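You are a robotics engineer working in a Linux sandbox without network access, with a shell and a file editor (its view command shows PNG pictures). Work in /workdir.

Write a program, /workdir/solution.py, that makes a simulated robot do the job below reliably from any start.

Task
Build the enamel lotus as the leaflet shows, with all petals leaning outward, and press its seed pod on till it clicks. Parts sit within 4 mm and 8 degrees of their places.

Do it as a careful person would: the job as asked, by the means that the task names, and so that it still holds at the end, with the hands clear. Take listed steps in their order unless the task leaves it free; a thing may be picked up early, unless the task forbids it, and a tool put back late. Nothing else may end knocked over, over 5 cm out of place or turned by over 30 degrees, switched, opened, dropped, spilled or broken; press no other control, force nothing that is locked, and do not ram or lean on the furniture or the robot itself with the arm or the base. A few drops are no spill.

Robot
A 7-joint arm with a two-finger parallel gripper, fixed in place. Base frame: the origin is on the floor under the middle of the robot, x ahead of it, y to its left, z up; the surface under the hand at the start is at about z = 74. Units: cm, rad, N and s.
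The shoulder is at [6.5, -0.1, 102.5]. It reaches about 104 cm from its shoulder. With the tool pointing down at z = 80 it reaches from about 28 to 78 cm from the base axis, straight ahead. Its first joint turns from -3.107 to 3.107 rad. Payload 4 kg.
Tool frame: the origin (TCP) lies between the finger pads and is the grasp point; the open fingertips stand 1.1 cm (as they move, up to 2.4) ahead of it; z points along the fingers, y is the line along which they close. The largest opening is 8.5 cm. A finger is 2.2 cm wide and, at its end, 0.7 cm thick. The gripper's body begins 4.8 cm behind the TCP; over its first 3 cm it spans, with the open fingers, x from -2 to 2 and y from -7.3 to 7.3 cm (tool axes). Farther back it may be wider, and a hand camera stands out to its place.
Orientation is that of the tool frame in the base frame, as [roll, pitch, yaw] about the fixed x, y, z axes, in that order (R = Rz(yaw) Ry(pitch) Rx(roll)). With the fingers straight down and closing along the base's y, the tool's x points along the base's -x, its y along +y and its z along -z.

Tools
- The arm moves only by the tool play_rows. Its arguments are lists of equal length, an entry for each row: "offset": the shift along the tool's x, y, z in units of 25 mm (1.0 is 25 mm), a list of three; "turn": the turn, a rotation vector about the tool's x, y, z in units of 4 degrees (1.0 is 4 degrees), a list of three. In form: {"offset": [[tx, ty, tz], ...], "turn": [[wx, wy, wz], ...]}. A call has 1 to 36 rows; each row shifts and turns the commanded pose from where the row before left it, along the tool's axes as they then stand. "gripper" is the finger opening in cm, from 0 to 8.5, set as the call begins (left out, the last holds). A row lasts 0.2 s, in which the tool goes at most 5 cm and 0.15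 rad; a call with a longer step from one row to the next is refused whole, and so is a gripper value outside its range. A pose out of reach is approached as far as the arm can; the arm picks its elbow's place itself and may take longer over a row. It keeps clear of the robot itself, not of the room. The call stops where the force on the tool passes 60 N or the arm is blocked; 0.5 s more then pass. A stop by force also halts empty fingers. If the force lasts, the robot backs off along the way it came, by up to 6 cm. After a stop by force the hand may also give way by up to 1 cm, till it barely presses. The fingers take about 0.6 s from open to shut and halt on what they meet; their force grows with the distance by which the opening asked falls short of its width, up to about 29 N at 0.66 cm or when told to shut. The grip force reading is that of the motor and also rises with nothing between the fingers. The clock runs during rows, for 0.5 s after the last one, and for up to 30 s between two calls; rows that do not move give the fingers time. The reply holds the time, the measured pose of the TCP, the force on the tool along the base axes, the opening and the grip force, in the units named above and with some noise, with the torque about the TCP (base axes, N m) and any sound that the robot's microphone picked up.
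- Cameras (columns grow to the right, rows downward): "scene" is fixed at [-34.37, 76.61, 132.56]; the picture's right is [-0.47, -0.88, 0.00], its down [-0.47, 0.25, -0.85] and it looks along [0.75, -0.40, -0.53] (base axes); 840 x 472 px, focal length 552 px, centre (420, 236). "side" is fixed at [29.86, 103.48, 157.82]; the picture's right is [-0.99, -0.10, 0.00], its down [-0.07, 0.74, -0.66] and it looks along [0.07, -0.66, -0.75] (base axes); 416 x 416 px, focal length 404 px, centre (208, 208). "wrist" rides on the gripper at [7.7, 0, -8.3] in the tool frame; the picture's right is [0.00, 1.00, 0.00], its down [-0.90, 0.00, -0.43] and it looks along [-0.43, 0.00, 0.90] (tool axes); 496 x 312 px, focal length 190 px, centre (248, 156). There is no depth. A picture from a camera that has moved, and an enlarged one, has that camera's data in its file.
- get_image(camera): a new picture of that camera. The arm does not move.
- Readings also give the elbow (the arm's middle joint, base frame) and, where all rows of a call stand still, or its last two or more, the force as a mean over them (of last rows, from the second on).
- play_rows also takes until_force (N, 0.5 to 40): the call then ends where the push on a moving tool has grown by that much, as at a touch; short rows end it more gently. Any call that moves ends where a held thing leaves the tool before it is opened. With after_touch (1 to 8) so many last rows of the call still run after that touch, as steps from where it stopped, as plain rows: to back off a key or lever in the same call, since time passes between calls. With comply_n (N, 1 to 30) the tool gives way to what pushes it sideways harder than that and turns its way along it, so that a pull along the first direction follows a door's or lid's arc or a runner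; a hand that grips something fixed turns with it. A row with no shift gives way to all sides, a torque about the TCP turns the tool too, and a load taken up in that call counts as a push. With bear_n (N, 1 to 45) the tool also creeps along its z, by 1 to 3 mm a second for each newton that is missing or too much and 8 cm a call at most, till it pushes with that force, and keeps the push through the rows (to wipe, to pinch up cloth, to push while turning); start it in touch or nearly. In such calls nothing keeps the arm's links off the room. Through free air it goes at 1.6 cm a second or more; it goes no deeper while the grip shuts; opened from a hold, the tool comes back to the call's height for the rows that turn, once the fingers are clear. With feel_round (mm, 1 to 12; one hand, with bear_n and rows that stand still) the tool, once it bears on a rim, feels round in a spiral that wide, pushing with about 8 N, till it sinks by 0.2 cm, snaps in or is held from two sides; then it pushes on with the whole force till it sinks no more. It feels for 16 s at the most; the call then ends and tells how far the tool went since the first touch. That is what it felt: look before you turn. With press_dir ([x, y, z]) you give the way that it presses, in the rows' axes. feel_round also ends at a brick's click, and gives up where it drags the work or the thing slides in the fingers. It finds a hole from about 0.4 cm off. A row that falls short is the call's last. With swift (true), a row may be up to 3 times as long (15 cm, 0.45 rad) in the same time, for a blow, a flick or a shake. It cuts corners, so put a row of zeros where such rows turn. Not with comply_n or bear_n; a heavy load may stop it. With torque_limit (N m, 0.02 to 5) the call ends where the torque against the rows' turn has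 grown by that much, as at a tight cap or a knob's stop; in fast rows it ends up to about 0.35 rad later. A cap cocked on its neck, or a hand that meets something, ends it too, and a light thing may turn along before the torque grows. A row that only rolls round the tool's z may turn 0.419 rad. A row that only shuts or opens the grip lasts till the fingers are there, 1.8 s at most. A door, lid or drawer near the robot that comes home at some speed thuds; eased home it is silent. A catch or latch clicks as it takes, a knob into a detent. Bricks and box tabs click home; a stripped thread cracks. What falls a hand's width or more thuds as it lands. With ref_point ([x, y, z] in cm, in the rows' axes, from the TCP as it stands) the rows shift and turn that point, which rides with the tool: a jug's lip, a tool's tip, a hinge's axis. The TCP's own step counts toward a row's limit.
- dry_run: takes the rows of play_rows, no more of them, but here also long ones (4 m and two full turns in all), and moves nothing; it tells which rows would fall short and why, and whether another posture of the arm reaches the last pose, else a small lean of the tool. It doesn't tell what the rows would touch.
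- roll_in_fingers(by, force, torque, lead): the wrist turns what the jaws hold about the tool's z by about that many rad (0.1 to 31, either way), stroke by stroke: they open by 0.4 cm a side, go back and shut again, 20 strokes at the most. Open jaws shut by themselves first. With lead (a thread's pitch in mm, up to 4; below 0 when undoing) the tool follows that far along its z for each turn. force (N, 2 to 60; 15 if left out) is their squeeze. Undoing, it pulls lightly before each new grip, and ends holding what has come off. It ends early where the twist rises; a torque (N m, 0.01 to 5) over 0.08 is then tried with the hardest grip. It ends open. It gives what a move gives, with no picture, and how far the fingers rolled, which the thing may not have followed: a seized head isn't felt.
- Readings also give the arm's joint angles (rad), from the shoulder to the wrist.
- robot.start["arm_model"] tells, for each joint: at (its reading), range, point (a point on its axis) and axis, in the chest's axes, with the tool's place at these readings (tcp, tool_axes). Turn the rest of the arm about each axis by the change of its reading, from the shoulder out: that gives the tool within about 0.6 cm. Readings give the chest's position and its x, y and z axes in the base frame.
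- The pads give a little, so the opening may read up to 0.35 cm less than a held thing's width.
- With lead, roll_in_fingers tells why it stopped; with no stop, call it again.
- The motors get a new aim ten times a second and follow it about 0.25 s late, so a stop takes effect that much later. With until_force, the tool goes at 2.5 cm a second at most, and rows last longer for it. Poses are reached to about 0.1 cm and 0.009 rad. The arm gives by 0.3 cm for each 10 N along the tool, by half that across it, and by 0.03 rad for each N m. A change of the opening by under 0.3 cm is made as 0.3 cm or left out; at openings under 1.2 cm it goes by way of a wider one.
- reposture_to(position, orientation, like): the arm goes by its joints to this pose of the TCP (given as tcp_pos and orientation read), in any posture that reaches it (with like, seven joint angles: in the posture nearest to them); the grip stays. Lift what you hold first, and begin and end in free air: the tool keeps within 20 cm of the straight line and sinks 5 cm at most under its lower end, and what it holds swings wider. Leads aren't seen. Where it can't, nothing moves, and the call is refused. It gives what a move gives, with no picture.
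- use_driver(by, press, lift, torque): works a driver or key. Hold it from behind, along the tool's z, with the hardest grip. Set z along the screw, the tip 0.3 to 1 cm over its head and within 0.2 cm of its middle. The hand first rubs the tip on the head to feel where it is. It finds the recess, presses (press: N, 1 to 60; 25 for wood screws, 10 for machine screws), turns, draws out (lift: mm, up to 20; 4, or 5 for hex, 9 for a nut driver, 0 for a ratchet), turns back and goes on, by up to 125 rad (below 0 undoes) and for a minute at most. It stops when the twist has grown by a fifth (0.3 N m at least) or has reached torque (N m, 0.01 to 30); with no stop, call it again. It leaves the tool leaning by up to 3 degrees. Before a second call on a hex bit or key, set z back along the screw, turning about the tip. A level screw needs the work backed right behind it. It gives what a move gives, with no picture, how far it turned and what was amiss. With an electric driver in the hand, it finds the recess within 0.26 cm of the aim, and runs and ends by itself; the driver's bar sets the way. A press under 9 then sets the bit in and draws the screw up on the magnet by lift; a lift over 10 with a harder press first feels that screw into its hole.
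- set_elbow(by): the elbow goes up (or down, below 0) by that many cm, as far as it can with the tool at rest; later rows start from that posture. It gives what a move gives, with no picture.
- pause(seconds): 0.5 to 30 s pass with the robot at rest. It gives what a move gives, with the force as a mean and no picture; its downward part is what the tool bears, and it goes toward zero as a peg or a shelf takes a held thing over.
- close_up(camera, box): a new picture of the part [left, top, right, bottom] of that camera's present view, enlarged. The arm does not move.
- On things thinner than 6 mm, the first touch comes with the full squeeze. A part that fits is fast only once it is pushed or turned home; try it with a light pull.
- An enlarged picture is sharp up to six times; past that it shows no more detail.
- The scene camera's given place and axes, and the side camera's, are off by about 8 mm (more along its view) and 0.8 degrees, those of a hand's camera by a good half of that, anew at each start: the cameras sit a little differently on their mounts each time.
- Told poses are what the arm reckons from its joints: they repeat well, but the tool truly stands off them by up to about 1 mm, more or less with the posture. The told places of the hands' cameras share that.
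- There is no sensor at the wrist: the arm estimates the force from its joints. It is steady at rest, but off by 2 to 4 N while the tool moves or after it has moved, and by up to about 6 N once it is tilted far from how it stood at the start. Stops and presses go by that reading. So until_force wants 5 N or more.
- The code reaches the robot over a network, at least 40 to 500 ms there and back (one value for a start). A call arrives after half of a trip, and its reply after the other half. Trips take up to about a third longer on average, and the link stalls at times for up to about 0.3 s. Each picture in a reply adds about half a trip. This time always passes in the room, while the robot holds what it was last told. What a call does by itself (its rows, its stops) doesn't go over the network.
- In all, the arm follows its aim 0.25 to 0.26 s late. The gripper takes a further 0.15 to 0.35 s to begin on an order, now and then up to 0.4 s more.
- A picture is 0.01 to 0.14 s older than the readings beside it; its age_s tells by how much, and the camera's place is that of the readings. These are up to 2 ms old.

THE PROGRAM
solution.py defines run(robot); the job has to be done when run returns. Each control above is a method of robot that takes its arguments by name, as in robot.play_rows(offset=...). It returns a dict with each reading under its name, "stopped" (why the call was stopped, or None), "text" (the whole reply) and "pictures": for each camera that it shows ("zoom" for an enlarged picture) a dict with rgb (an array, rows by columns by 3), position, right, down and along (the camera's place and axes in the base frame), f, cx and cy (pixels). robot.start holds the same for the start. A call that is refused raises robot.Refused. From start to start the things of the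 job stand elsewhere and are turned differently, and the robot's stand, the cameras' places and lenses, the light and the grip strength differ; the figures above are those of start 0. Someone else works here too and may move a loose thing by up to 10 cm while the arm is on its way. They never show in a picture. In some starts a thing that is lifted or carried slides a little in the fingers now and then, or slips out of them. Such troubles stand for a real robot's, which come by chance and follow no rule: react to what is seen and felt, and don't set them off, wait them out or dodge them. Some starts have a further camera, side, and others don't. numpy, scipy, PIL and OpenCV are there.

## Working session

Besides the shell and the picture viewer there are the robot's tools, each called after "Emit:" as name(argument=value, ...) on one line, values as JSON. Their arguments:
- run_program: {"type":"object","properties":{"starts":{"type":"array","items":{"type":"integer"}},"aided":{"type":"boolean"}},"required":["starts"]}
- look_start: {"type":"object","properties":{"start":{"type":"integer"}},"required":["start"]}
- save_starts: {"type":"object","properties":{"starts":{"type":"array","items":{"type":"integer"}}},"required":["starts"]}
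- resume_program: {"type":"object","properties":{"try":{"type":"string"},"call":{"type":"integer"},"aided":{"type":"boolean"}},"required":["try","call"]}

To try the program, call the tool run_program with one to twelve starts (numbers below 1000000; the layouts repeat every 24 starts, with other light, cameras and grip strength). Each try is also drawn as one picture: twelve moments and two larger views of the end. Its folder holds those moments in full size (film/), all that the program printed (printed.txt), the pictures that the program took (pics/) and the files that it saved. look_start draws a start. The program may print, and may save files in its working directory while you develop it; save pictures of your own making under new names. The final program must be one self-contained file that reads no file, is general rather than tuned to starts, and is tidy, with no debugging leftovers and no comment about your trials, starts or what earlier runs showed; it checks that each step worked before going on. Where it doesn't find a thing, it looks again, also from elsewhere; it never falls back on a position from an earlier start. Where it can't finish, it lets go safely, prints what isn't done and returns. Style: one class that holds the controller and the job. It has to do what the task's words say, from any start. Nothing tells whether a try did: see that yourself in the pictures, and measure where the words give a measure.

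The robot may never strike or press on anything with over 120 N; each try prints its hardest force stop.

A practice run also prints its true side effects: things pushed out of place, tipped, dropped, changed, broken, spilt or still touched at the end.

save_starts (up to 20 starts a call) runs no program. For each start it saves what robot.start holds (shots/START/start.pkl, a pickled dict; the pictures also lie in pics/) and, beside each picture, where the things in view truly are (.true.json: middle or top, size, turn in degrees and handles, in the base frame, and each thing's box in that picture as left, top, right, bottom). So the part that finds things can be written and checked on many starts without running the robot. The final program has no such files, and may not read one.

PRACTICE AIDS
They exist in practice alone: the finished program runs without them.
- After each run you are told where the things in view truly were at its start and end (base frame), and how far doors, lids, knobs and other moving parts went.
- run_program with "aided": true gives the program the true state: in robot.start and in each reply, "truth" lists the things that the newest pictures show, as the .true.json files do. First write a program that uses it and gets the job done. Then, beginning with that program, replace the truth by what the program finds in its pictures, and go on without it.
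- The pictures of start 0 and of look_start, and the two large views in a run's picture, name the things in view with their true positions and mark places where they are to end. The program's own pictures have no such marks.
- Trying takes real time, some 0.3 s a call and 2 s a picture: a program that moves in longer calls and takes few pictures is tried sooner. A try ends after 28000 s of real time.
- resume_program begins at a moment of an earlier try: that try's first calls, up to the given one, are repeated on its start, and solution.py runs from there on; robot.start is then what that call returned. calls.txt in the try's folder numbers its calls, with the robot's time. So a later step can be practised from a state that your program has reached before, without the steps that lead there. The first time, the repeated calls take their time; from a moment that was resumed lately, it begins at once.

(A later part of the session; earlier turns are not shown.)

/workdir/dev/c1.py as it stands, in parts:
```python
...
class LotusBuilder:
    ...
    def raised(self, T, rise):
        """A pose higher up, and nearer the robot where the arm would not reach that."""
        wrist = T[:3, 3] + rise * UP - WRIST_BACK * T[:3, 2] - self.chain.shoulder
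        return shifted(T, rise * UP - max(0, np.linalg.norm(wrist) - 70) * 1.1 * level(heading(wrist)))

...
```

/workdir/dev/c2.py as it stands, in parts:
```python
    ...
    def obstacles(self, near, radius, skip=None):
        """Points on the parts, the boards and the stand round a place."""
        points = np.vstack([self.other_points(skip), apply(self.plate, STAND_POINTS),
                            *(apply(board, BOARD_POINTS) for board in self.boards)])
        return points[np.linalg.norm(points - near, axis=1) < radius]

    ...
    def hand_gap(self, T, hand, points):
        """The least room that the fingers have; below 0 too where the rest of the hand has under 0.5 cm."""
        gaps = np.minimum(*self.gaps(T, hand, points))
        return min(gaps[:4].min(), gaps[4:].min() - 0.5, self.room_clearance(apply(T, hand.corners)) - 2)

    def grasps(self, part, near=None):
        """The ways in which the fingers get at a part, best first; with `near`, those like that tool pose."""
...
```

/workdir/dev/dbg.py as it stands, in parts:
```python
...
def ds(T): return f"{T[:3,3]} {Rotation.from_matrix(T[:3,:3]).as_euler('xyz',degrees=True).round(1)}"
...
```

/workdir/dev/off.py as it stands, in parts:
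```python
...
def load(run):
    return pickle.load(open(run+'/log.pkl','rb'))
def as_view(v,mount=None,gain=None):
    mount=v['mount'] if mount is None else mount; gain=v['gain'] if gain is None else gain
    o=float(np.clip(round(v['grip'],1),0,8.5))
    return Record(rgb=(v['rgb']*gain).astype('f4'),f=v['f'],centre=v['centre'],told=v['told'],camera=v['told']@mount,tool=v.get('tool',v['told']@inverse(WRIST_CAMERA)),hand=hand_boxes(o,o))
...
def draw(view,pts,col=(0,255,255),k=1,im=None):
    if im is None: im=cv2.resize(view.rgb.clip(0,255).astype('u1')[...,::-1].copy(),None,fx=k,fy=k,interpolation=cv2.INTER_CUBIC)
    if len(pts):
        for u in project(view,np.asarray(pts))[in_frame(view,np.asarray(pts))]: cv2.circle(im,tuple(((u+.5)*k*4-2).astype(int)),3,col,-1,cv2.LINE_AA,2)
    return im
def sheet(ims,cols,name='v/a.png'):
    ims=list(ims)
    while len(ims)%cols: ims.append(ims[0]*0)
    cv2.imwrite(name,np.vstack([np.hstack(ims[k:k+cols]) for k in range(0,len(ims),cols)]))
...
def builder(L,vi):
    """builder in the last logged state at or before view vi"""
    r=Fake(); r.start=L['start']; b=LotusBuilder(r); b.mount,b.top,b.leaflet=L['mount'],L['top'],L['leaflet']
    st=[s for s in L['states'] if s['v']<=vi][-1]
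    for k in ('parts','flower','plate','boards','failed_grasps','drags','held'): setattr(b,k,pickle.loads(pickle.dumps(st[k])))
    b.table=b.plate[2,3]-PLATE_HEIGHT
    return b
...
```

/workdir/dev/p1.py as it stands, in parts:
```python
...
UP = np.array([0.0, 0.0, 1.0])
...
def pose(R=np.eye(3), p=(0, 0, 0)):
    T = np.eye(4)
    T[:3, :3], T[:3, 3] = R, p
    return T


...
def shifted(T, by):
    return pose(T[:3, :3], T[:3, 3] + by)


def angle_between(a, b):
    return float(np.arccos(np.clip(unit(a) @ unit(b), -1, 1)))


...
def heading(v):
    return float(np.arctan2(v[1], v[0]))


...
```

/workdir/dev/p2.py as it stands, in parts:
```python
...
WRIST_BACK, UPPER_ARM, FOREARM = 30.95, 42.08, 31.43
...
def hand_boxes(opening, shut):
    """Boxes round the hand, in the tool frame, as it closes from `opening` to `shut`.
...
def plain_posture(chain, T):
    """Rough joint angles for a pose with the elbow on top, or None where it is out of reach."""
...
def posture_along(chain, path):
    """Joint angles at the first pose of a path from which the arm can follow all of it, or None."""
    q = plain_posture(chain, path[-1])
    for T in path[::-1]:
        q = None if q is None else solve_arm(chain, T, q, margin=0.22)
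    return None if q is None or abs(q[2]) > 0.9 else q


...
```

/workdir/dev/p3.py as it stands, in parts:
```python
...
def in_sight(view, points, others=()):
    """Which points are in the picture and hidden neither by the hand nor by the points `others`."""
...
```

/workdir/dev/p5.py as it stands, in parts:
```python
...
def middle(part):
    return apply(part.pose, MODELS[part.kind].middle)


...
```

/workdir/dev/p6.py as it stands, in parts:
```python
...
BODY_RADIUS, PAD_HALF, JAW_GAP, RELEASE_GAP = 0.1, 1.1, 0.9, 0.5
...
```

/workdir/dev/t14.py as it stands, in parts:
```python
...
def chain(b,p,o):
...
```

View /workdir/v/a.png

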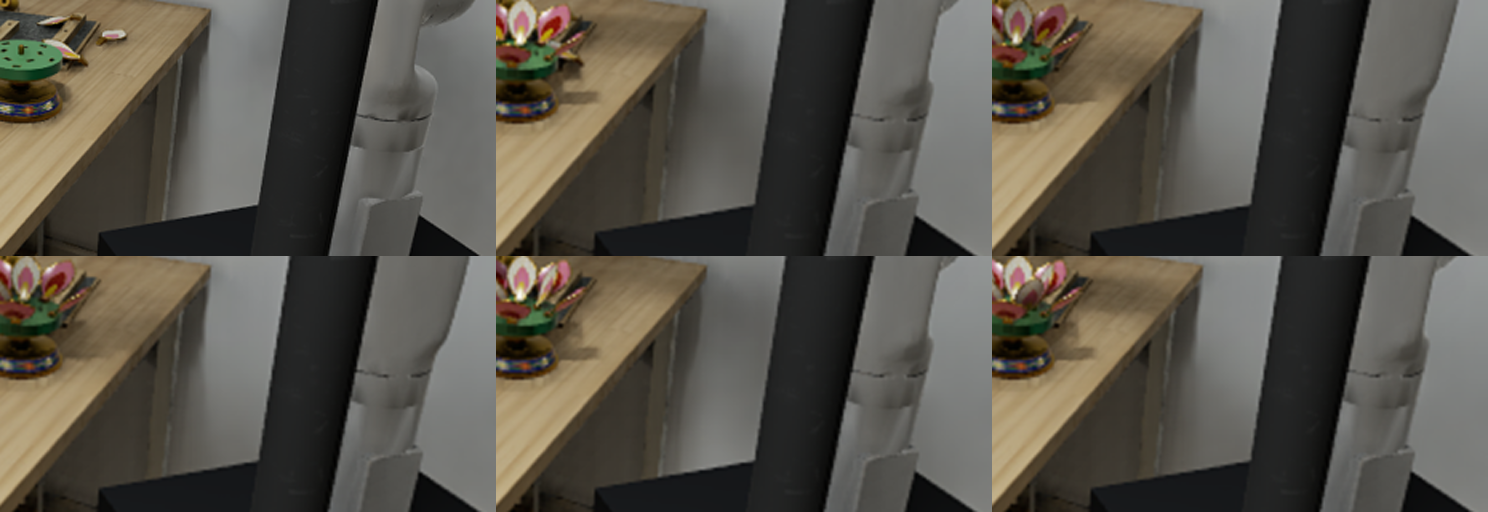

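```bash
cd /workdir; export OMP_NUM_THREADS=1; python3 - <<'E'
exec(open('dev/off.py').read())
L=load('runs/026_start19'); V=L['views']
A=np.array([[88.4,7.9,76.3],[97.5,-6.7,75.5]])
K=[k for k in range(20,206) if in_sight(as_view(V[k]),A).any()]; print([(k,int(V[k]['t']),in_sight(as_view(V[k]),A)*1) for k in K])
ims=[cv2.imread('runs/026_start19/film/'+f) for f in ('00_0s.png','04_336s.png','06_730s.png','07_963s.png','08_1193s.png','09_1470s.png')]
ims=[cv2.resize(i[130:230,270:429],(496,312),interpolation=cv2.INTER_CUBIC) for i in ims]
sheet(ims+[draw(as_view(V[k]),A) for k in K[::max(1,len(K)//6)][:6]],3)
E
grep -n "plan\|left" runs/026_start19/notes.txt | grep -v replan | cut -c1-120 | sed -n 8,30p
```

```text
[(50, 365, array([1, 0])), (101, 882, array([1, 1])), (124, 1113, array([0, 1])), (205, 1817, array([1, 0]))]
130:624 v79 plan small [70.33 -5.9  74.21] -> stand shut 4.2 worth 0.10 -0.04 tilt 12 grip [-4.35  0.    2.89] [180. -60
148:716 v88 plan small [60.74  8.   76.48] -> stand shut 4.2 worth 0.00 -0.05 tilt 5 grip [-2.94  0.04  3.94] [171.9 -39
160:769 v93 SETBACK the part has left the fingers
161:769 v93   play {} stop: stopped in row 1: the held thing left the tool; the commanded pose is now t F [1.0, -0.8, -0
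177:837 v99 plan small [55.1  33.07 74.53] -> stand shut 4.2 worth 0.39 0.33 tilt 28 grip [-2.94  0.    3.92] [180. -40.
195:916 v108 plan small [76.55  2.75 75.71] -> table shut 4.2 worth 0.49 -0.46 tilt 11 grip [ 4.26 -0.   -0.14] [ -0. -8
207:1008 v115 plan small [74.85 22.13 75.06] -> table shut 4.2 worth 0.31 -0.61 tilt 7 grip [4.69 0.   1.24] [-180.  -80
219:1083 v122 plan small [76.78 15.48 75.69] -> table shut 4.2 worth 0.12 -0.99 tilt 18 grip [4.26 0.   0.14] [  0. -80.
232:1161 v129 plan small [35.6  47.32 75.16] -> rack shut 4.2 worth 0.53 -0.10 tilt 1 grip [-3.53  0.    1.8 ] [180. -70
249:1228 v137 plan small [19.88 54.64 79.85] -> stand shut 4.2 worth 0.52 0.52 tilt 3 grip [2.   0.   4.72] [-180.    0.
267:1292 v146 plan small [37.62 33.97 74.26] -> table shut 4.2 worth 0.54 -1.23 tilt 1 grip [3.53 0.   1.78] [-180.  -70
279:1359 v153 plan small [38.31 34.7  74.22] -> rack shut 4.2 worth 0.43 -0.20 tilt 2 grip [-3.53 -0.    1.93] [180. -70
296:1422 v161 plan small [19.89 54.61 79.85] -> stand shut 4.2 worth 0.52 0.52 tilt 3 grip [2.   0.   4.72] [-180.    0.
314:1496 v170 plan small [45.39 38.89 74.24] -> table shut 4.2 worth 0.51 -1.28 tilt 1 grip [ 3.53 -0.    1.84] [180. -7
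326:1574 v177 plan small [45.47 38.89 74.25] -> table shut 4.2 worth 0.52 -1.41 tilt 1 grip [ 3.53 -0.    1.82] [-180.  
338:1646 v184 plan small [45.42 38.9  74.34] -> rack shut 4.2 worth 0.58 -0.05 tilt 0 grip [-3.53  0.    1.7 ] [-180.  -
355:1711 v192 plan small [19.85 54.59 79.85] -> stand shut 4.2 worth 0.52 0.52 tilt 3 grip [ 2.   -0.    4.72] [-180.   
394:1798 v204 plan pod [88.68  7.62 76.04] -> table shut 3.2 worth 0.68 -0.61 tilt 39 grip [ 1.42 -0.   -1.41] [-16.1 -2
397:1840 v208 plan NONE
400:1865 v211 plan NONE
403:1886 v214 plan NONE
406:1909 v217 plan NONE
409:1931 v220 plan NONE
```

View /workdir/v/a.png

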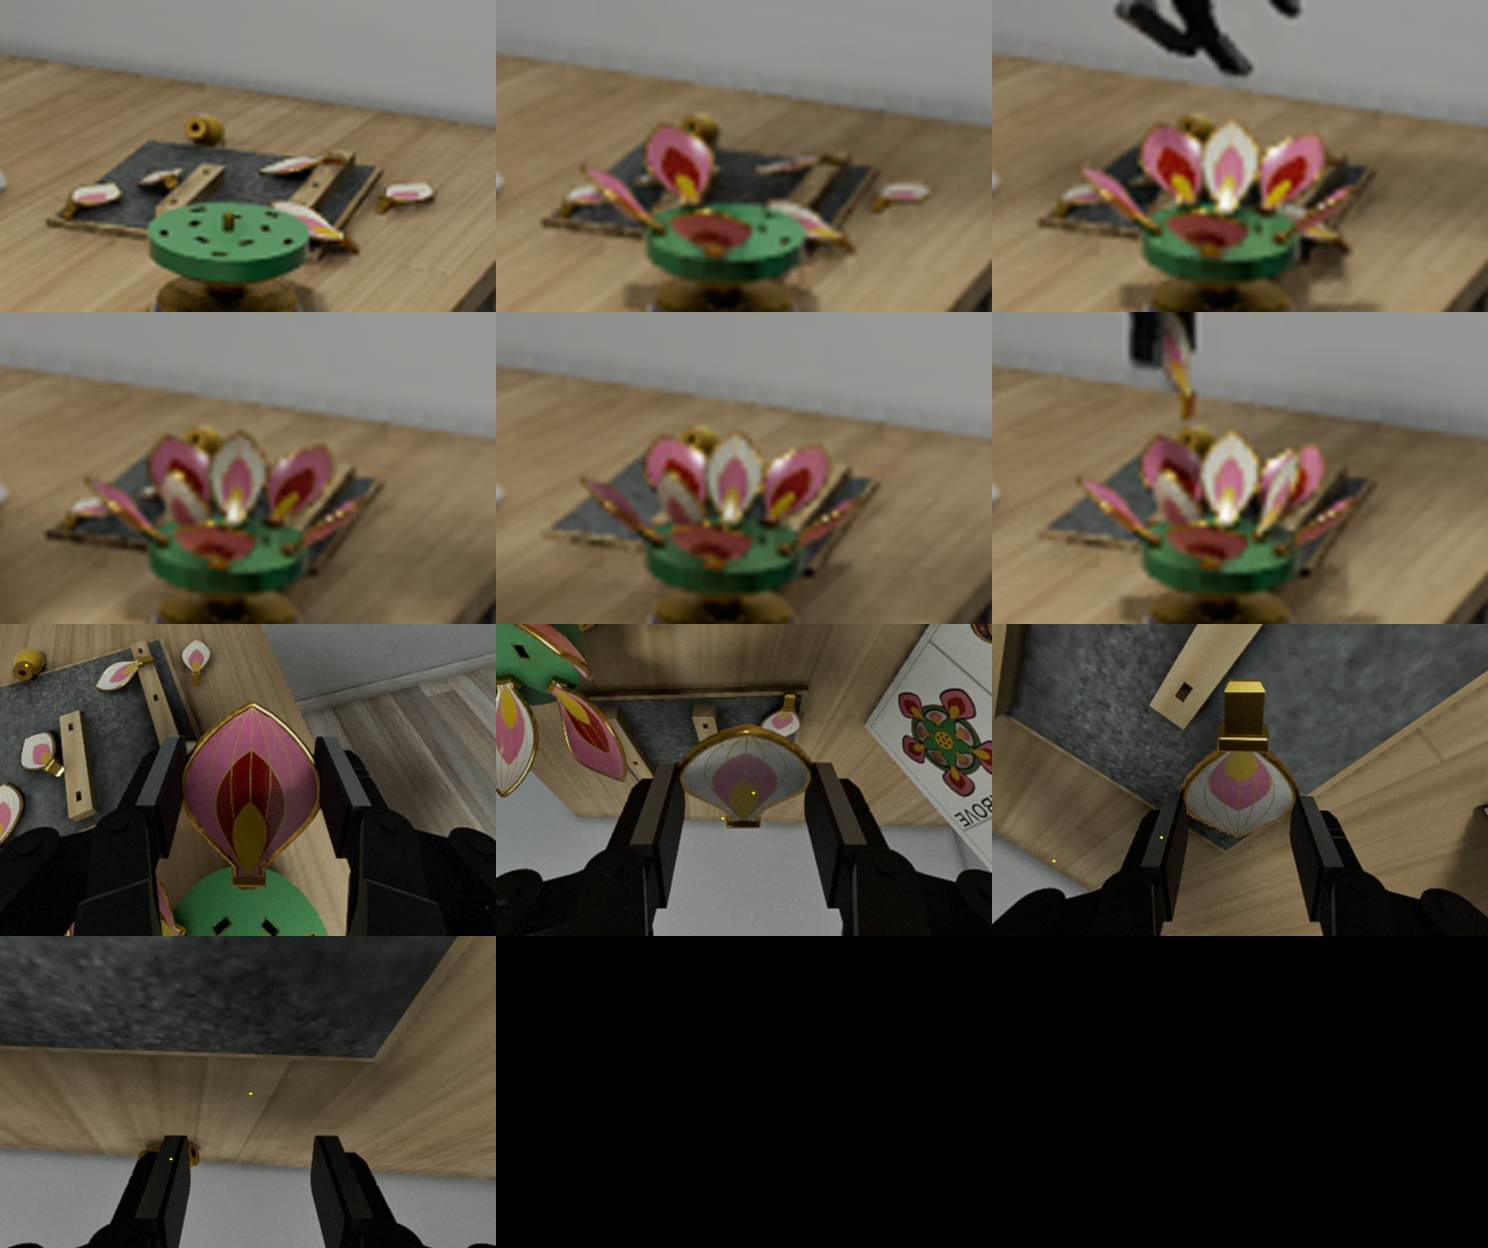

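```bash
cd /workdir; export OMP_NUM_THREADS=1; python3 - <<'E'
exec(open('dev/off.py').read())
L=load('runs/026_start19'); V=L['views']; b=builder(L,215); b.held=None
p=[p for p in b.parts if p.kind=='pod'][0]; print(ds(p.pose),p.pose[:3,2],middle(p))
G=b.grasps(p); print(len(G))
rows=[]
for g in G:
    T=g.tool; w=np.linalg.norm(T[:3,3]-WRIST_BACK*T[:3,2]-b.chain.shoulder)
    if w<74:
        hand=hand_boxes(round(g.shut+JAW_GAP,1),g.shut); pts=b.obstacles(T[:3,3],45,p)[::2]; back=shifted(T,-6*T[:3,2]); path=[b.raised(back,6),back,T,shifted(T,3*UP)]
        print('%.2f tilt %.2f w %.1f'%(g.worth,angle_between(T[:3,2],-UP),w),T[:3,0],plain_posture(b.chain,T),np.array([b.hand_gap(s,hand,pts) for s in path+[b.raised(T,10)]]),posture_along(b.chain,path))
E
```

```text
[97.87 -4.71 75.09] [ 77.5   7.1 -13.6] [-0.2  -0.96  0.21] [97.34 -7.19 75.65]
172
```

```bash
cd /workdir; export OMP_NUM_THREADS=1; cat > dev/t33.py <<'E'
# what drags did
exec(open('dev/off.py').read())
for run in sorted(sum((glob.glob('runs/'+a) for a in sys.argv[1:]),[])):
    N=open(run+'/notes.txt').read().split('\n'); D=[l for l in N if ' drag ' in l]
    if not D: continue
    L=load(run); S=L['states']
    for l in D:
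        v=int(l.split()[1][1:]); spot,way=[np.array(x.split(),float) for x in re.findall(r'\[(.*?)\]',l)[:2]]
        a=[s for s in S if s['v']<=v+1][-1]; c=next((s for s in S if s['v']>v+1),None)
        if not c or len(c['drags'])==len(a['drags']): continue
        p=min(a['parts'],key=lambda p:np.linalg.norm(middle(p)-spot)); Q=[q for q in c['parts'] if q.kind==p.kind]
        if not Q: print(run[5:],'lost'); continue
        q=min(Q,key=lambda q:np.linalg.norm(middle(q)-spot-3.5*way)); d=middle(q)-middle(p); ax=2 if p.kind=='pod' else 1
        print(run[5:],p.kind,'vs axis %d'%np.degrees(angle_between(way,p.pose[:3,ax]*[1,1,0])),'along %.1f across %.1f'%(d@way,np.cross(way,d)[2]),'turn %d'%((np.degrees(heading(q.pose[:3,ax])-heading(p.pose[:3,ax]))+180)%360-180),'|',l.split(']')[2][:14])
    del L
E
python3 dev/t33.py 025_start31 '026_start*'
```

```text
025_start31 small vs axis 2 along 2.0 across 0.3 turn -1 | 
025_start31 small vs axis 13 along 2.6 across 0.0 turn 0 | 
025_start31 pod vs axis 44 along 1.2 across -2.4 turn 3 | 
025_start31 pod vs axis 3 along 3.2 across -0.0 turn 1 | 
025_start31 pod vs axis 145 along 0.8 across -0.1 turn 0 | 
025_start31 lostTraceback (most recent call last):
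  File "/workdir/dev/t33.py", line 11, in <module>
    p=min(a['parts'],key=lambda p:np.linalg.norm(middle(p)-spot)); Q=[q for q in c['parts'] if q.kind==p.kind]
ValueError: min() iterable argument is empty
```

```bash
cd /workdir; export OMP_NUM_THREADS=1; sed -i "s/if not c or len(c\['drags'\])==len(a\['drags'\]): continue/if not c or not a['parts'] or len(c['drags'])==len(a['drags']): continue/" dev/t33.py; python3 dev/t33.py 025_start31 '026_start*'; echo; grep -n "" runs/026_start7/notes.txt | sed -n 28,75p | cut -c1-190
```

```text
025_start31 small vs axis 2 along 2.0 across 0.3 turn -1 | 
025_start31 small vs axis 13 along 2.6 across 0.0 turn 0 | 
025_start31 pod vs axis 44 along 1.2 across -2.4 turn 3 | 
025_start31 pod vs axis 3 along 3.2 across -0.0 turn 1 | 
025_start31 pod vs axis 145 along 0.8 across -0.1 turn 0 | 
025_start31 lost
025_start31 pod vs axis 122 along 1.4 across 0.7 turn -10 | 
025_start31 pod vs axis 159 along 0.5 across -0.5 turn 7 | 
025_start31 pod vs axis 42 along 0.7 across 0.3 turn 7 | 
025_start31 pod vs axis 85 along 1.8 across 0.2 turn 5 | 
025_start31 pod vs axis 70 along 1.3 across -0.5 turn 8 | 
025_start31 lost
025_start31 pod vs axis 162 along -0.1 across -0.2 turn 0 | 
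025_start31 pod vs axis 91 along 1.5 across 0.2 turn 3 | 
025_start31 lost
025_start31 pod vs axis 84 along 1.9 across 0.3 turn 1 | 
025_start31 pod vs axis 157 along 0.8 across 0.2 turn 10 | 
026_start16 small vs axis 173 along 3.1 across -0.3 turn 32 |  40 tilt 14 [7
026_start17 small vs axis 12 along 2.7 across 0.1 turn 0 |  0 tilt 0 [ 54
026_start18 small vs axis 57 along 2.8 across -0.1 turn -1 |  0 tilt 14 [42
026_start18 small vs axis 85 along 3.4 across 0.0 turn 0 |  0 tilt 14 [42
026_start31 small vs axis 11 along 2.8 across 0.2 turn -1 |  0 tilt 0 [62.
026_start31 small vs axis 28 along 3.4 across 0.3 turn 2 |  0 tilt 0 [62.
026_start38 small vs axis 118 along 3.5 across -0.1 turn 0 |  0 tilt 0 [56.
026_start40 large vs axis 128 along 3.2 across 0.1 turn 16 |  40 tilt 14 [2
026_start40 small vs axis 165 along 2.9 across -0.3 turn 21 |  40 tilt 14 [7
026_start7 small vs axis 28 along 2.2 across 0.5 turn 15 |  0 tilt 0 [62.
026_start8 small vs axis 159 along 2.7 across -0.3 turn 24 |  40 tilt 0 [ 7
026_start8 small vs axis 2 along 3.4 across -0.0 turn 0 |  0 tilt 14 [ 8

28:234 v31   held n2 0.90 tab moved [-0.01  0.    0.01] turn [-0.2  0.1 -0. ] vs rough [-0.01 -0.01 -0.03]
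29:234 v32   goal [-0.08 -0.06] 0.1
30:234 v32   route 1 edge 25 top 96 clear 1.0
31:235 v32 insert large stand ('large', 1) [35.42 40.76 81.87] [ 0.  0. 94.] tilt 50
32:240 v33   held n3 0.93 tab moved [-0.    0.    0.01] turn [-0.   0.1 -0. ] vs rough [-0.01 -0.01 -0.04]
33:242 v34   held n4 0.95 tab moved [-0. -0.  0.] turn [-0. -0.  0.] vs rough [-0.   -0.01 -0.03]
34:242 v34   slot [0. 0.]
35:247 v34   play {'until_force': 6} stop: None F [-1.0, 0.3, -0.4] w 5.19 z 86.38
36:249 v35   push 0.8 res [0.   0.02] reached 0.81
37:252 v36   push 1.35 res None reached 1.36
38:258 v37   seated ('large', 1) True 0.71 [-0.03 -0.03  0.17] [ 0.1 -0.2 -0.2]
39:258 v37 plan large [26.94 71.1  74.98] -> rack shut 5.3 worth 0.22 -0.41 tilt 12 grip [-4.65  0.    0.44] [180. -70.   0.]
40:278 v38  renew True [-0.04 -0.02  0.  ] 1.1
41:278 v38  replan large [26.9  71.08 74.98] -> rack shut 5.3 worth 0.22 -0.41 tilt 12 grip [-4.65  0.    0.44] [180. -70.   0.]
42:282 v38   play {'until_force': 8} stop: None F [-1.6, 1.9, -1.0] w 6.23 z 77.3
43:284 v38   play {'gripper': 0.0} stop: None F [-1.6, 1.4, -1.1] w 5.28 z 77.25
44:288 v39   held n1 0.82 tab moved [-0.06  0.04 -0.07] turn [-0.1 -1.2 -0.3] vs rough [-0.03 -0.01  0.12]
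45:288 v39   route 4 edge 18 top 87 clear -0.1
46:301 v40   held n2 0.80 tab moved [-0.08 -0.09  0.2 ] turn [1.1 2.1 1.8] vs rough [-0.03 -0.01  0.12]
47:301 v41   goal [-0.2  -0.06] 0.3
48:301 v41   route 1 edge 18 top 87 clear 0.8
49:303 v41 insert large rack 0 [ 8.55 56.92 76.57] [ 0.   0.  51.6] tilt 69
50:306 v42   held n3 0.89 tab moved [-0.03 -0.01  0.16] turn [0.2 2.  0.2] vs rough [-0.09 -0.05  0.34]
51:308 v43   held n4 0.86 tab moved [ 0.01  0.01 -0.01] turn [-0.3 -0.1 -0.1] vs rough [-0.07 -0.05  0.32]
52:308 v43   slot [0. 0.]
53:313 v43   play {'until_force': 6} stop: stopped in row 9: the force on the tool changed by as much as was asked; th F [-1.7, -1.0, -1.4] w 5.28 z 82.37
54:314 v44   push 0.8 res [0.01 0.02] reached 0.16
55:319 v45   held n4 0.87 tab moved [ 0.06  0.04 -0.27] turn [-1.2 -2.9 -0.8] vs rough [-0.08 -0.01  0.29]
56:322 v46   held n4 0.86 tab moved [-0.02 -0.03  0.05] turn [0.7 0.6 0.5] vs rough [-0.08 -0.02  0.3 ]
57:322 v46   slot [0. 0.]
58:326 v46   play {'until_force': 6} stop: stopped in row 9: the force on the tool changed by as much as was asked; th F [-1.0, -0.1, 0.5] w 5.28 z 82.3
59:328 v47   push 0.8 res [ 0.03 -0.01] reached 0.15
60:332 v48   held n4 0.86 tab moved [ 0.09 -0.   -0.45] turn [ 0.7 -5.3  0.2] vs rough [-0.04  0.02  0.12]
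61:335 v49   held n4 0.88 tab moved [-0.06  0.03  0.25] turn [-1.4  3.4 -0.8] vs rough [-0.09 -0.01  0.3 ]
62:335 v49   slot [0. 0.]
63:340 v49   play {'until_force': 6} stop: stopped in row 9: the force on the tool changed by as much as was asked; th F [-2.0, -0.4, -1.3] w 5.28 z 82.17
64:341 v50   push 0.8 res [-0.02 -0.02] reached 0.18
65:345 v51   held n4 0.93 tab moved [ 0.15  0.02 -0.53] turn [-0.4 -6.2 -0.4] vs rough [-0.05  0.03  0.12]
66:348 v52   held n4 0.89 tab moved [-0.   -0.01  0.01] turn [0.5 0.1 0.4] vs rough [-0.05  0.01  0.12]
67:348 v52   slot [0. 0.]
68:353 v52   play {'until_force': 6} stop: stopped in row 8: the force on the tool changed by as much as was asked; th F [-3.3, 1.0, -0.5] w 5.28 z 82.19
69:354 v53   push 0.8 res [ 0.04 -0.07] reached 0.10
70:358 v54   held n4 0.88 tab moved [ 0.06  0.02 -0.2 ] turn [-0.5 -2.2 -0.4] vs rough [-0.05  0.02  0.11]
71:361 v55   held n4 0.89 tab moved [-0.01 -0.01  0.01] turn [0.  0.1 0.2] vs rough [-0.06  0.    0.12]
72:361 v55   slot [0. 0.]
73:366 v55   play {'until_force': 6} stop: stopped in row 9: the force on the tool changed by as much as was asked; th F [-1.2, -1.3, 0.3] w 5.28 z 82.06
74:367 v56   push 0.8 res [0.04 0.04] reached 0.08
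75:372 v57   held n4 0.90 tab moved [ 0.11  0.03 -0.27] turn [-1.5 -3.1 -1. ] vs rough [-0.06 -0.01  0.12]
```

```bash
cd /workdir; export OMP_NUM_THREADS=1; cat dev/ov.py; python3 dev/ov.py 026_start7 39 43 44 49 52 53
```

```text
# ov.py run:idx,idx ... : crops round the tab with stem outline (cyan) and goal slot (magenta, if logged)
exec(open('dev/off.py').read())
ims=[]
for a in sys.argv[1:]:
  run,idx=a.split(':'); L=load('runs/'+run)
  for i in map(int,idx.split(',')):
    r=L['views'][i]; v=as_view(r); k,T=r['fits'][-1]
    c=project(v,apply(T,-1.2*UP)); sc=v.f/np.linalg.norm(v.camera[:3,3]-T[:3,3]); K=max(1,int(round(75/sc)))
    im=draw(v,apply(T,STEM_OUTLINES[k](apply(inverse(T),v.camera[:3,3]))[0])[::2],(255,255,0),K)
    if r.get('goal') is not None: im=draw(v,apply(r['goal'],SLOT_OUTLINE(0)[0]),(255,0,255),K,im)
    c=(c*K).astype(int); im=cv2.copyMakeBorder(im,195,195,195,195,0); im=im[c[1]:c[1]+390,c[0]:c[0]+390].copy(); cv2.putText(im,f"{run} {i}",(4,14),0,.5,(0,255,255)); ims.append(im)
sheet(ims,4)Traceback (most recent call last):
  File "/workdir/dev/ov.py", line 5, in <module>
    run,idx=a.split(':'); L=load('runs/'+run)
    ^^^^^^^
ValueError: not enough values to unpack (expected 2, got 1)
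```

View /workdir/v/a.png

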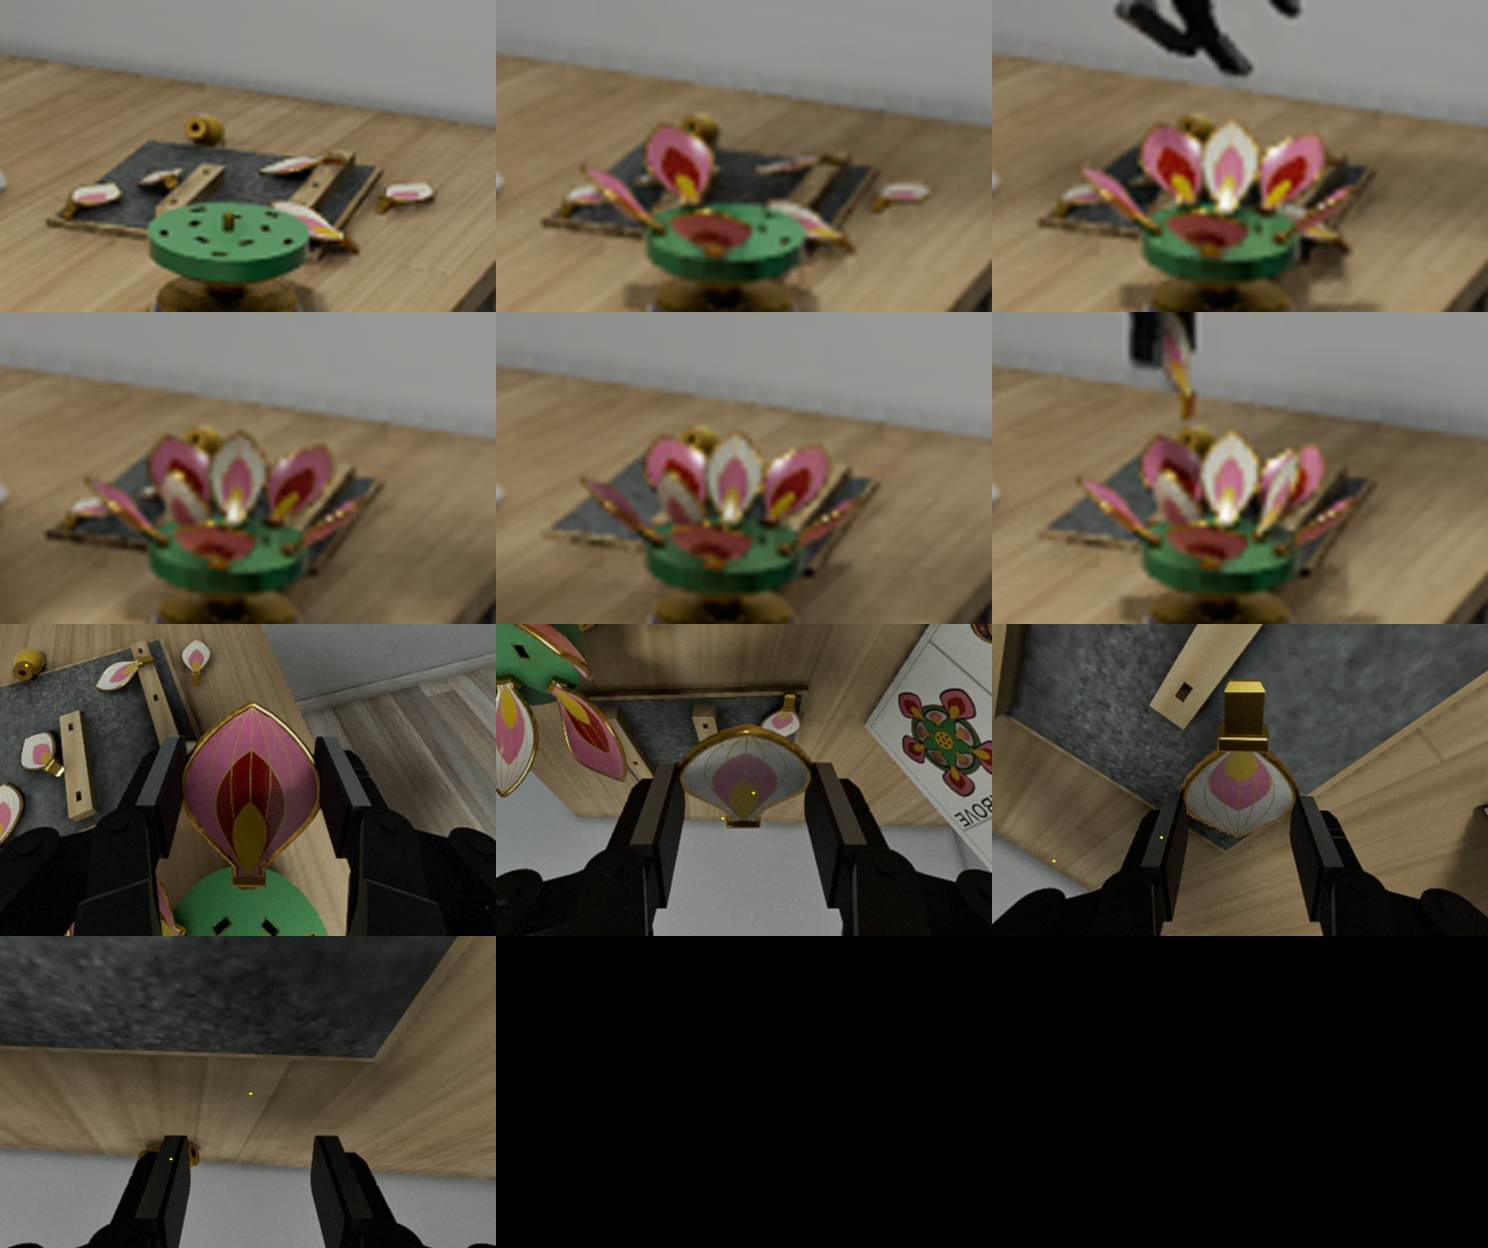

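```bash
cd /workdir; export OMP_NUM_THREADS=1; python3 dev/ov.py 026_start7:39,43,44,49,52,53,55,56 && python3 -c "
import cv2; i=cv2.imread('v/a.png'); cv2.imwrite('v/b.png',cv2.resize(i,None,fx=.8,fy=.8,interpolation=cv2.INTER_AREA))"
```

```text
(no output)
```

View /workdir/v/b.png

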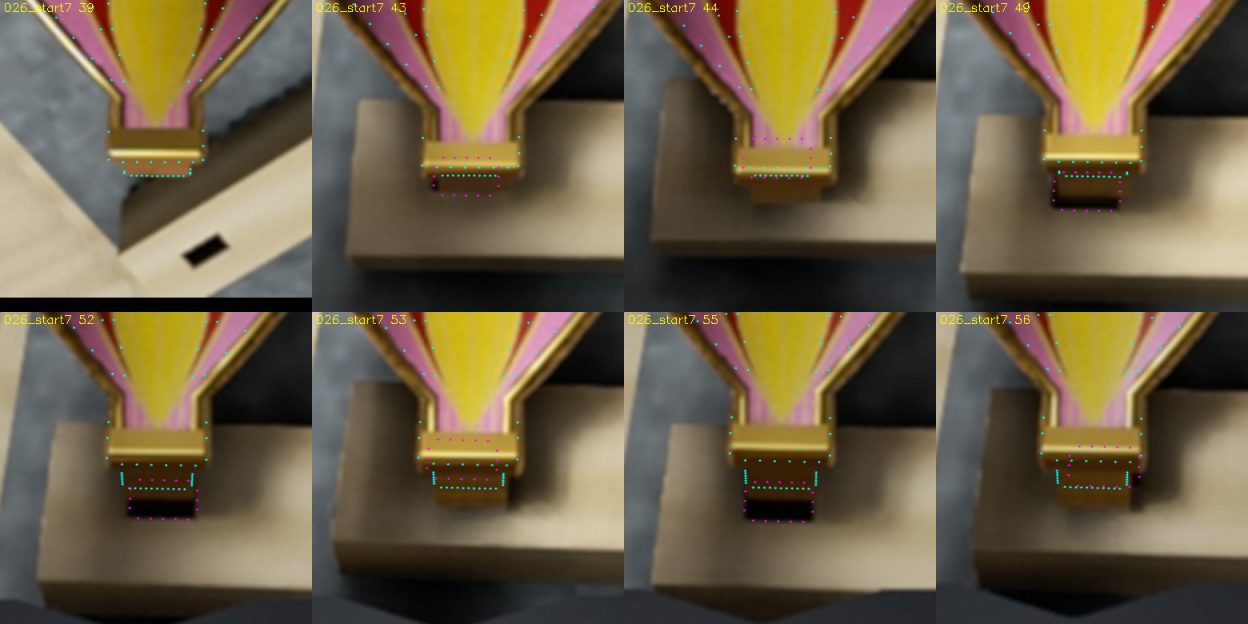

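```bash
cd /workdir; grep -n "plan\|renew\|examine\|SETB\|gripper\|'until_force': 8\|drag\|left the\|reposture\|OFF" runs/026_start38/notes.txt | sed -n 17,75p | cut -c1-175
```

```text
43:283 v38   play {'gripper': 0.0} stop: None F [0.6, -1.5, 0.5] w 5.24 z 76.74
57:327 v46 plan large [16.25 46.78 74.58] -> stand shut 5.3 worth 0.11 0.02 tilt 1 grip [-3.66  0.    1.94] [-180.  -50.    0.]
58:348 v47  renew True [0.01 0.01 0.  ] 0.4
59:348 v47  replan large [16.26 46.78 74.58] -> stand shut 5.3 worth 0.11 0.02 tilt 1 grip [-3.66  0.    1.94] [-180.  -50.    0.]
60:352 v47   play {'until_force': 8} stop: None F [-0.1, 0.2, -0.5] w 6.2 z 76.91
61:355 v47   play {'gripper': 0.0} stop: None F [-1.8, -0.9, 10.1] w 0.72 z 77.47
62:380 v50 examine [16.26 46.78 74.58] 9 l0.86 s0.80 s0.73 s0.81 s0.77 s0.84 p0.70 l0.84 flower 3
63:380 v50 SETBACK the fingers did not close on the large petal
64:383 v50 plan large [16.93 48.7  75.27] -> table shut 1.4 worth 0.24 -0.82 tilt 16 grip [-0.69 -0.    1.31] [-180.  -35. -180.]
65:392 v51  renew False [0. 0. 0.] 0.0
66:420 v54 examine [16.93 48.7  75.27] 14 l0.86 s0.80 s0.73 s0.81 s0.77 s0.84 p0.70 l0.84 flower 3
67:420 v54 plan large [16.9  48.7  75.27] -> table shut 1.4 worth 0.24 -0.82 tilt 16 grip [-0.69  0.    1.31] [180. -35. 180.]
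68:431 v55  renew False [0. 0. 0.] 0.0
69:458 v58 examine [16.9  48.7  75.27] 14 l0.86 s0.80 s0.73 s0.81 s0.77 s0.84 p0.70 l0.83 flower 3
70:458 v58 plan large [16.92 48.69 75.24] -> table shut 1.4 worth 0.24 -0.82 tilt 15 grip [-0.69  0.    1.31] [-180.  -35. -180.]
71:470 v59  renew False [0. 0. 0.] 0.0
72:498 v62 examine [16.92 48.69 75.24] 14 l0.86 s0.80 s0.73 s0.81 s0.77 s0.84 p0.70 l0.88 flower 3
73:498 v62 plan large [16.91 48.7  75.27] -> table shut 1.4 worth 0.24 -0.82 tilt 16 grip [-0.69 -0.    1.31] [-180.  -35. -180.]
74:510 v63  renew False [0. 0. 0.] 0.0
75:538 v66 examine [16.91 48.7  75.27] 14 l0.86 s0.80 s0.73 s0.81 s0.77 s0.84 p0.70 l0.79 flower 3
76:538 v66 plan large [16.88 48.69 75.27] -> table shut 1.4 worth 0.24 -0.82 tilt 16 grip [-0.69  0.    1.31] [180. -35. 180.]
77:550 v67  renew False [0. 0. 0.] 0.0
78:578 v70 examine [16.88 48.69 75.27] 14 l0.86 s0.80 s0.73 s0.81 s0.77 s0.84 p0.70 l0.84 flower 3
79:578 v70 plan large [16.91 48.7  75.27] -> table shut 1.4 worth 0.24 -0.82 tilt 16 grip [-0.69  0.    1.31] [-180.  -35. -180.]
80:590 v71  renew False [0. 0. 0.] 0.0
81:617 v74 examine [16.91 48.7  75.27] 14 l0.86 s0.80 s0.73 s0.81 s0.77 s0.84 p0.70 l0.82 flower 3
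82:617 v74 plan large [16.9  48.7  74.46] -> table shut 1.4 worth 0.13 -0.79 tilt 16 grip [-0.69  0.    1.82] [-180.  -35. -180.]
83:629 v75  renew True [ 0.06 -0.    0.  ] 0.3
84:629 v75  replan large [16.96 48.7  74.46] -> table shut 1.4 worth 0.14 -0.79 tilt 16 grip [-0.69  0.    1.82] [180. -35. 180.]
85:632 v75   play {'until_force': 8} stop: None F [0.7, 0.9, -0.1] w 2.32 z 76.96
86:635 v75   play {'gripper': 0.0} stop: None F [0.7, 1.1, 0.0] w 1.4 z 76.96
90:688 v78 examine [39.98 43.2  74.57] 8 l0.86 s0.80 s0.73 s0.81 s0.77 s0.84 p0.70 l0.86 flower 3
91:688 v78 plan large [39.93 43.28 74.58] -> stand shut 5.3 worth 0.63 0.50 tilt 9 grip [-3.62  0.    0.7 ] [180. -60.  -0.]
92:710 v79  renew True [-0.01 -0.04  0.  ] 0.3
93:710 v79  replan large [39.91 43.24 74.58] -> stand shut 5.3 worth 0.63 0.50 tilt 9 grip [-3.62  0.    0.7 ] [180. -60.  -0.]
94:713 v79   play {'until_force': 8} stop: None F [-1.2, 0.2, -0.9] w 6.2 z 76.26
95:716 v79   play {'gripper': 0.0} stop: None F [-1.2, 0.1, -0.7] w 5.24 z 76.31
96:719 v79   play {} stop: stopped in row 4: the held thing left the tool; the commanded pose is now t F [0.3, -0.4, -2.3] w 2.56 z 90.39 heard: thud
97:719 v79 SETBACK the hand did not get where it was sent
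98:722 v79   play {'gripper': 0.0} stop: None F [0.4, -0.4, -1.3] w 0.0 z 90.56
99:740 v82 examine [39.84 43.33 90.39] 16 l0.86 s0.80 s0.73 s0.81 s0.77 s0.84 p0.70 l0.73 flower 3
107:769 v85 plan large [24.59 66.27 75.45] -> table shut 1.3 worth -0.29 -1.25 tilt 24 grip [-0.73 -0.03  2.3 ] [ 168.4  -19.2 -171.3]
108:789 v86  renew False [0. 0. 0.] 0.0
109:812 v89 examine [24.59 66.27 75.45] 14 s0.80 s0.73 s0.81 s0.77 s0.84 p0.70 l0.91 l0.74 flower 3
110:812 v89 plan large [26.08 67.89 75.24] -> table shut 1.3 worth -0.14 -1.08 tilt 11 grip [-0.68 -0.03  2.18] [ 165.6  -34.  -170. ]
111:824 v90  renew True [0.05 0.   0.  ] 0.5
112:824 v90  replan large [26.12 67.89 75.24] -> table shut 1.3 worth -0.16 -1.10 tilt 11 grip [-0.68 -0.03  2.18] [ 165.6  -34.  -170. ]
113:827 v90   play {'until_force': 8} stop: None F [-0.2, -0.4, -0.2] w 2.2 z 77.62
114:829 v90   play {'gripper': 0.0} stop: None F [-0.1, 0.4, -0.2] w 1.44 z 77.68
118:884 v93 examine [39.98 43.2  74.57] 8 s0.80 s0.73 s0.81 s0.77 s0.84 p0.70 l0.74 l0.85 flower 3
119:884 v93 plan large [40.2  43.3  74.58] -> stand shut 5.3 worth 0.62 0.49 tilt 9 grip [-3.62  0.    0.71] [-180.  -60.    0.]
120:905 v94  renew True [-0.   -0.06  0.  ] 0.4
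121:905 v94  replan large [40.19 43.24 74.58] -> stand shut 5.3 worth 0.62 0.49 tilt 9 grip [-3.62  0.    0.71] [-180.  -60.    0.]
122:909 v94   play {'until_force': 8} stop: None F [-0.8, 0.0, -0.6] w 6.2 z 76.31
123:911 v94   play {'gripper': 0.0} stop: None F [-0.6, 0.1, -0.4] w 5.24 z 76.37
137:946 v102 plan large [30.14 52.24 75.62] -> table shut 1.4 worth -0.02 -1.89 tilt 39 grip [-0.82 -0.    1.91] [0. 5. 0.]
138:959 v103  renew True [-0.04 -0.02  0.  ] 0.0
139:959 v103  replan large [30.1  52.22 75.62] -> table shut 1.4 worth -0.02 -1.89 tilt 39 grip [-0.82 -0.    1.91] [ 0.  5. -0.]
140:962 v103   play {'until_force': 8} stop: None F [-1.0, 0.3, -1.0] w 2.36 z 77.61
```

```bash
cd /workdir; for r in 18 8 0 40; do echo == $r; grep -B6 "did not close" runs/026_start$r/notes.txt | grep -v "^--\| plan " | cut -c1-200; done
```

```text
== 18
366 v47  renew True [-0.05  0.13 -0.13] 2.8
366 v47  replan large [32.76 61.29 74.73] -> stand shut 5.3 worth 0.18 0.05 tilt 15 grip [-4.82 -0.    1.28] [-180.  -60.    0.]
370 v47   play {'until_force': 8} stop: None F [-0.8, 0.2, 1.4] w 6.19 z 77.15
373 v47   play {'gripper': 0.0} stop: None F [-1.9, -1.5, 18.2] w 1.09 z 78.36
406 v50 examine [32.76 61.29 74.73] 9 l0.82 s0.76 s0.84 s0.73 p0.68 s0.65 s0.89 l0.65 flower 3
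406 v50 SETBACK the fingers did not close on the large petal
418 v51  renew True [0.03 0.1  0.  ] 0.2
418 v51  replan large [32.06 61.7  74.72] -> stand shut 5.3 worth -0.31 -0.44 tilt 12 grip [-4.81 -0.07  0.99] [-166.7  -59.4   -9.5]
421 v51   play {'until_force': 8} stop: None F [-0.4, 1.2, 1.3] w 6.24 z 76.82
424 v51   play {'gripper': 0.0} stop: None F [-2.0, -2.7, 15.3] w 1.12 z 78.0
456 v54 examine [32.06 61.7  74.72] 9 l0.82 s0.76 s0.84 s0.73 p0.68 s0.65 s0.89 l0.65 flower 3
456 v54 SETBACK the fingers did not close on the large petal
470 v55  renew True [0.03 0.05 0.  ] 0.1
470 v55  replan large [33.65 62.8  74.65] -> stand shut 5.3 worth 0.03 -0.10 tilt 11 grip [-4.81  0.07  0.94] [166.7 -59.4   9.5]
474 v55   play {'until_force': 8} stop: None F [0.2, 1.3, 0.6] w 6.27 z 76.77
477 v55   play {'gripper': 0.0} stop: None F [-2.4, -2.5, 19.5] w 0.84 z 78.21
509 v58 examine [33.65 62.8  74.65] 9 l0.82 s0.76 s0.84 s0.73 p0.68 s0.65 s0.89 l0.79 flower 3
509 v58 SETBACK the fingers did not close on the large petal
== 8
1139 v118  renew True [-0.12 -0.05  0.  ] 0.7
1139 v118  replan small [ 69.23 -33.6   74.47] -> table shut 1.3 worth 0.07 -0.99 tilt 5 grip [-0.61  0.02  1.88] [-148.1  -66.9  150.8]
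1144 v118   play {'until_force': 8} stop: None F [-0.5, 0.6, 2.3] w 2.15 z 76.71
1146 v118   play {'gripper': 0.0} stop: None F [-0.4, 0.5, 2.3] w 0.0 z 76.75
1173 v121 examine [ 69.23 -33.6   74.47] 9 s0.70 p0.74 s0.61 s0.93 flower 8
1173 v121 SETBACK the fingers did not close on the small petal
1386 v143  renew True [ 0. -0.  0.] 0.1
1386 v143  replan small [ 74.28 -17.62  74.3 ] -> rack shut 4.2 worth 0.09 -0.54 tilt 2 grip [-3.53 -0.    2.15] [180. -70.   0.]
1390 v143   play {'until_force': 8} stop: None F [1.7, -1.1, 1.7] w 5.15 z 76.74
1393 v143   play {'gripper': 0.0} stop: None F [-0.9, 0.6, -0.3] w 0.0 z 76.79
1428 v146 examine [ 74.28 -17.62  74.3 ] 9 p0.74 s0.61 s0.92 flower 9
1428 v146 SETBACK the fingers did not close on the small petal
== 0
224 v29  renew True [ 0.06 -0.02  0.  ] 1.4
224 v29  replan large [33.68 55.22 75.53] -> stand shut 5.3 worth 0.05 -0.35 tilt 12 grip [ 4.47 -0.    2.71] [180. -40. 180.]
228 v29   play {'until_force': 8} stop: None F [1.9, 0.0, 0.8] w 6.24 z 77.8
230 v29   play {'gripper': 0.0} stop: None F [2.0, -0.6, 9.1] w 1.2 z 78.61
257 v32 examine [33.68 55.22 75.53] 9 l0.87 l0.82 l0.86 s0.79 s0.79 s0.71 s0.85 p0.57 s0.72 l0.91 flower 1
257 v32 SETBACK the fingers did not close on the large petal
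== 40
752 v88  renew True [ 0.09 -0.18  0.  ] 0.7
752 v88  replan small [58.37  9.06 75.55] -> stand shut 4.2 worth 0.07 -0.02 tilt 34 grip [-3.25  0.    3.54] [180. -50.   0.]
756 v88   play {'until_force': 8} stop: None F [1.1, 1.2, -0.3] w 5.08 z 77.77
758 v88   play {'gripper': 0.0} stop: None F [1.9, 3.0, 0.3] w 0.0 z 77.79
785 v91 examine [58.37  9.06 75.55] 9 s0.77 s0.62 p0.73 s0.86 s0.86 s0.94 flower 5
785 v91 SETBACK the fingers did not close on the small petal
```

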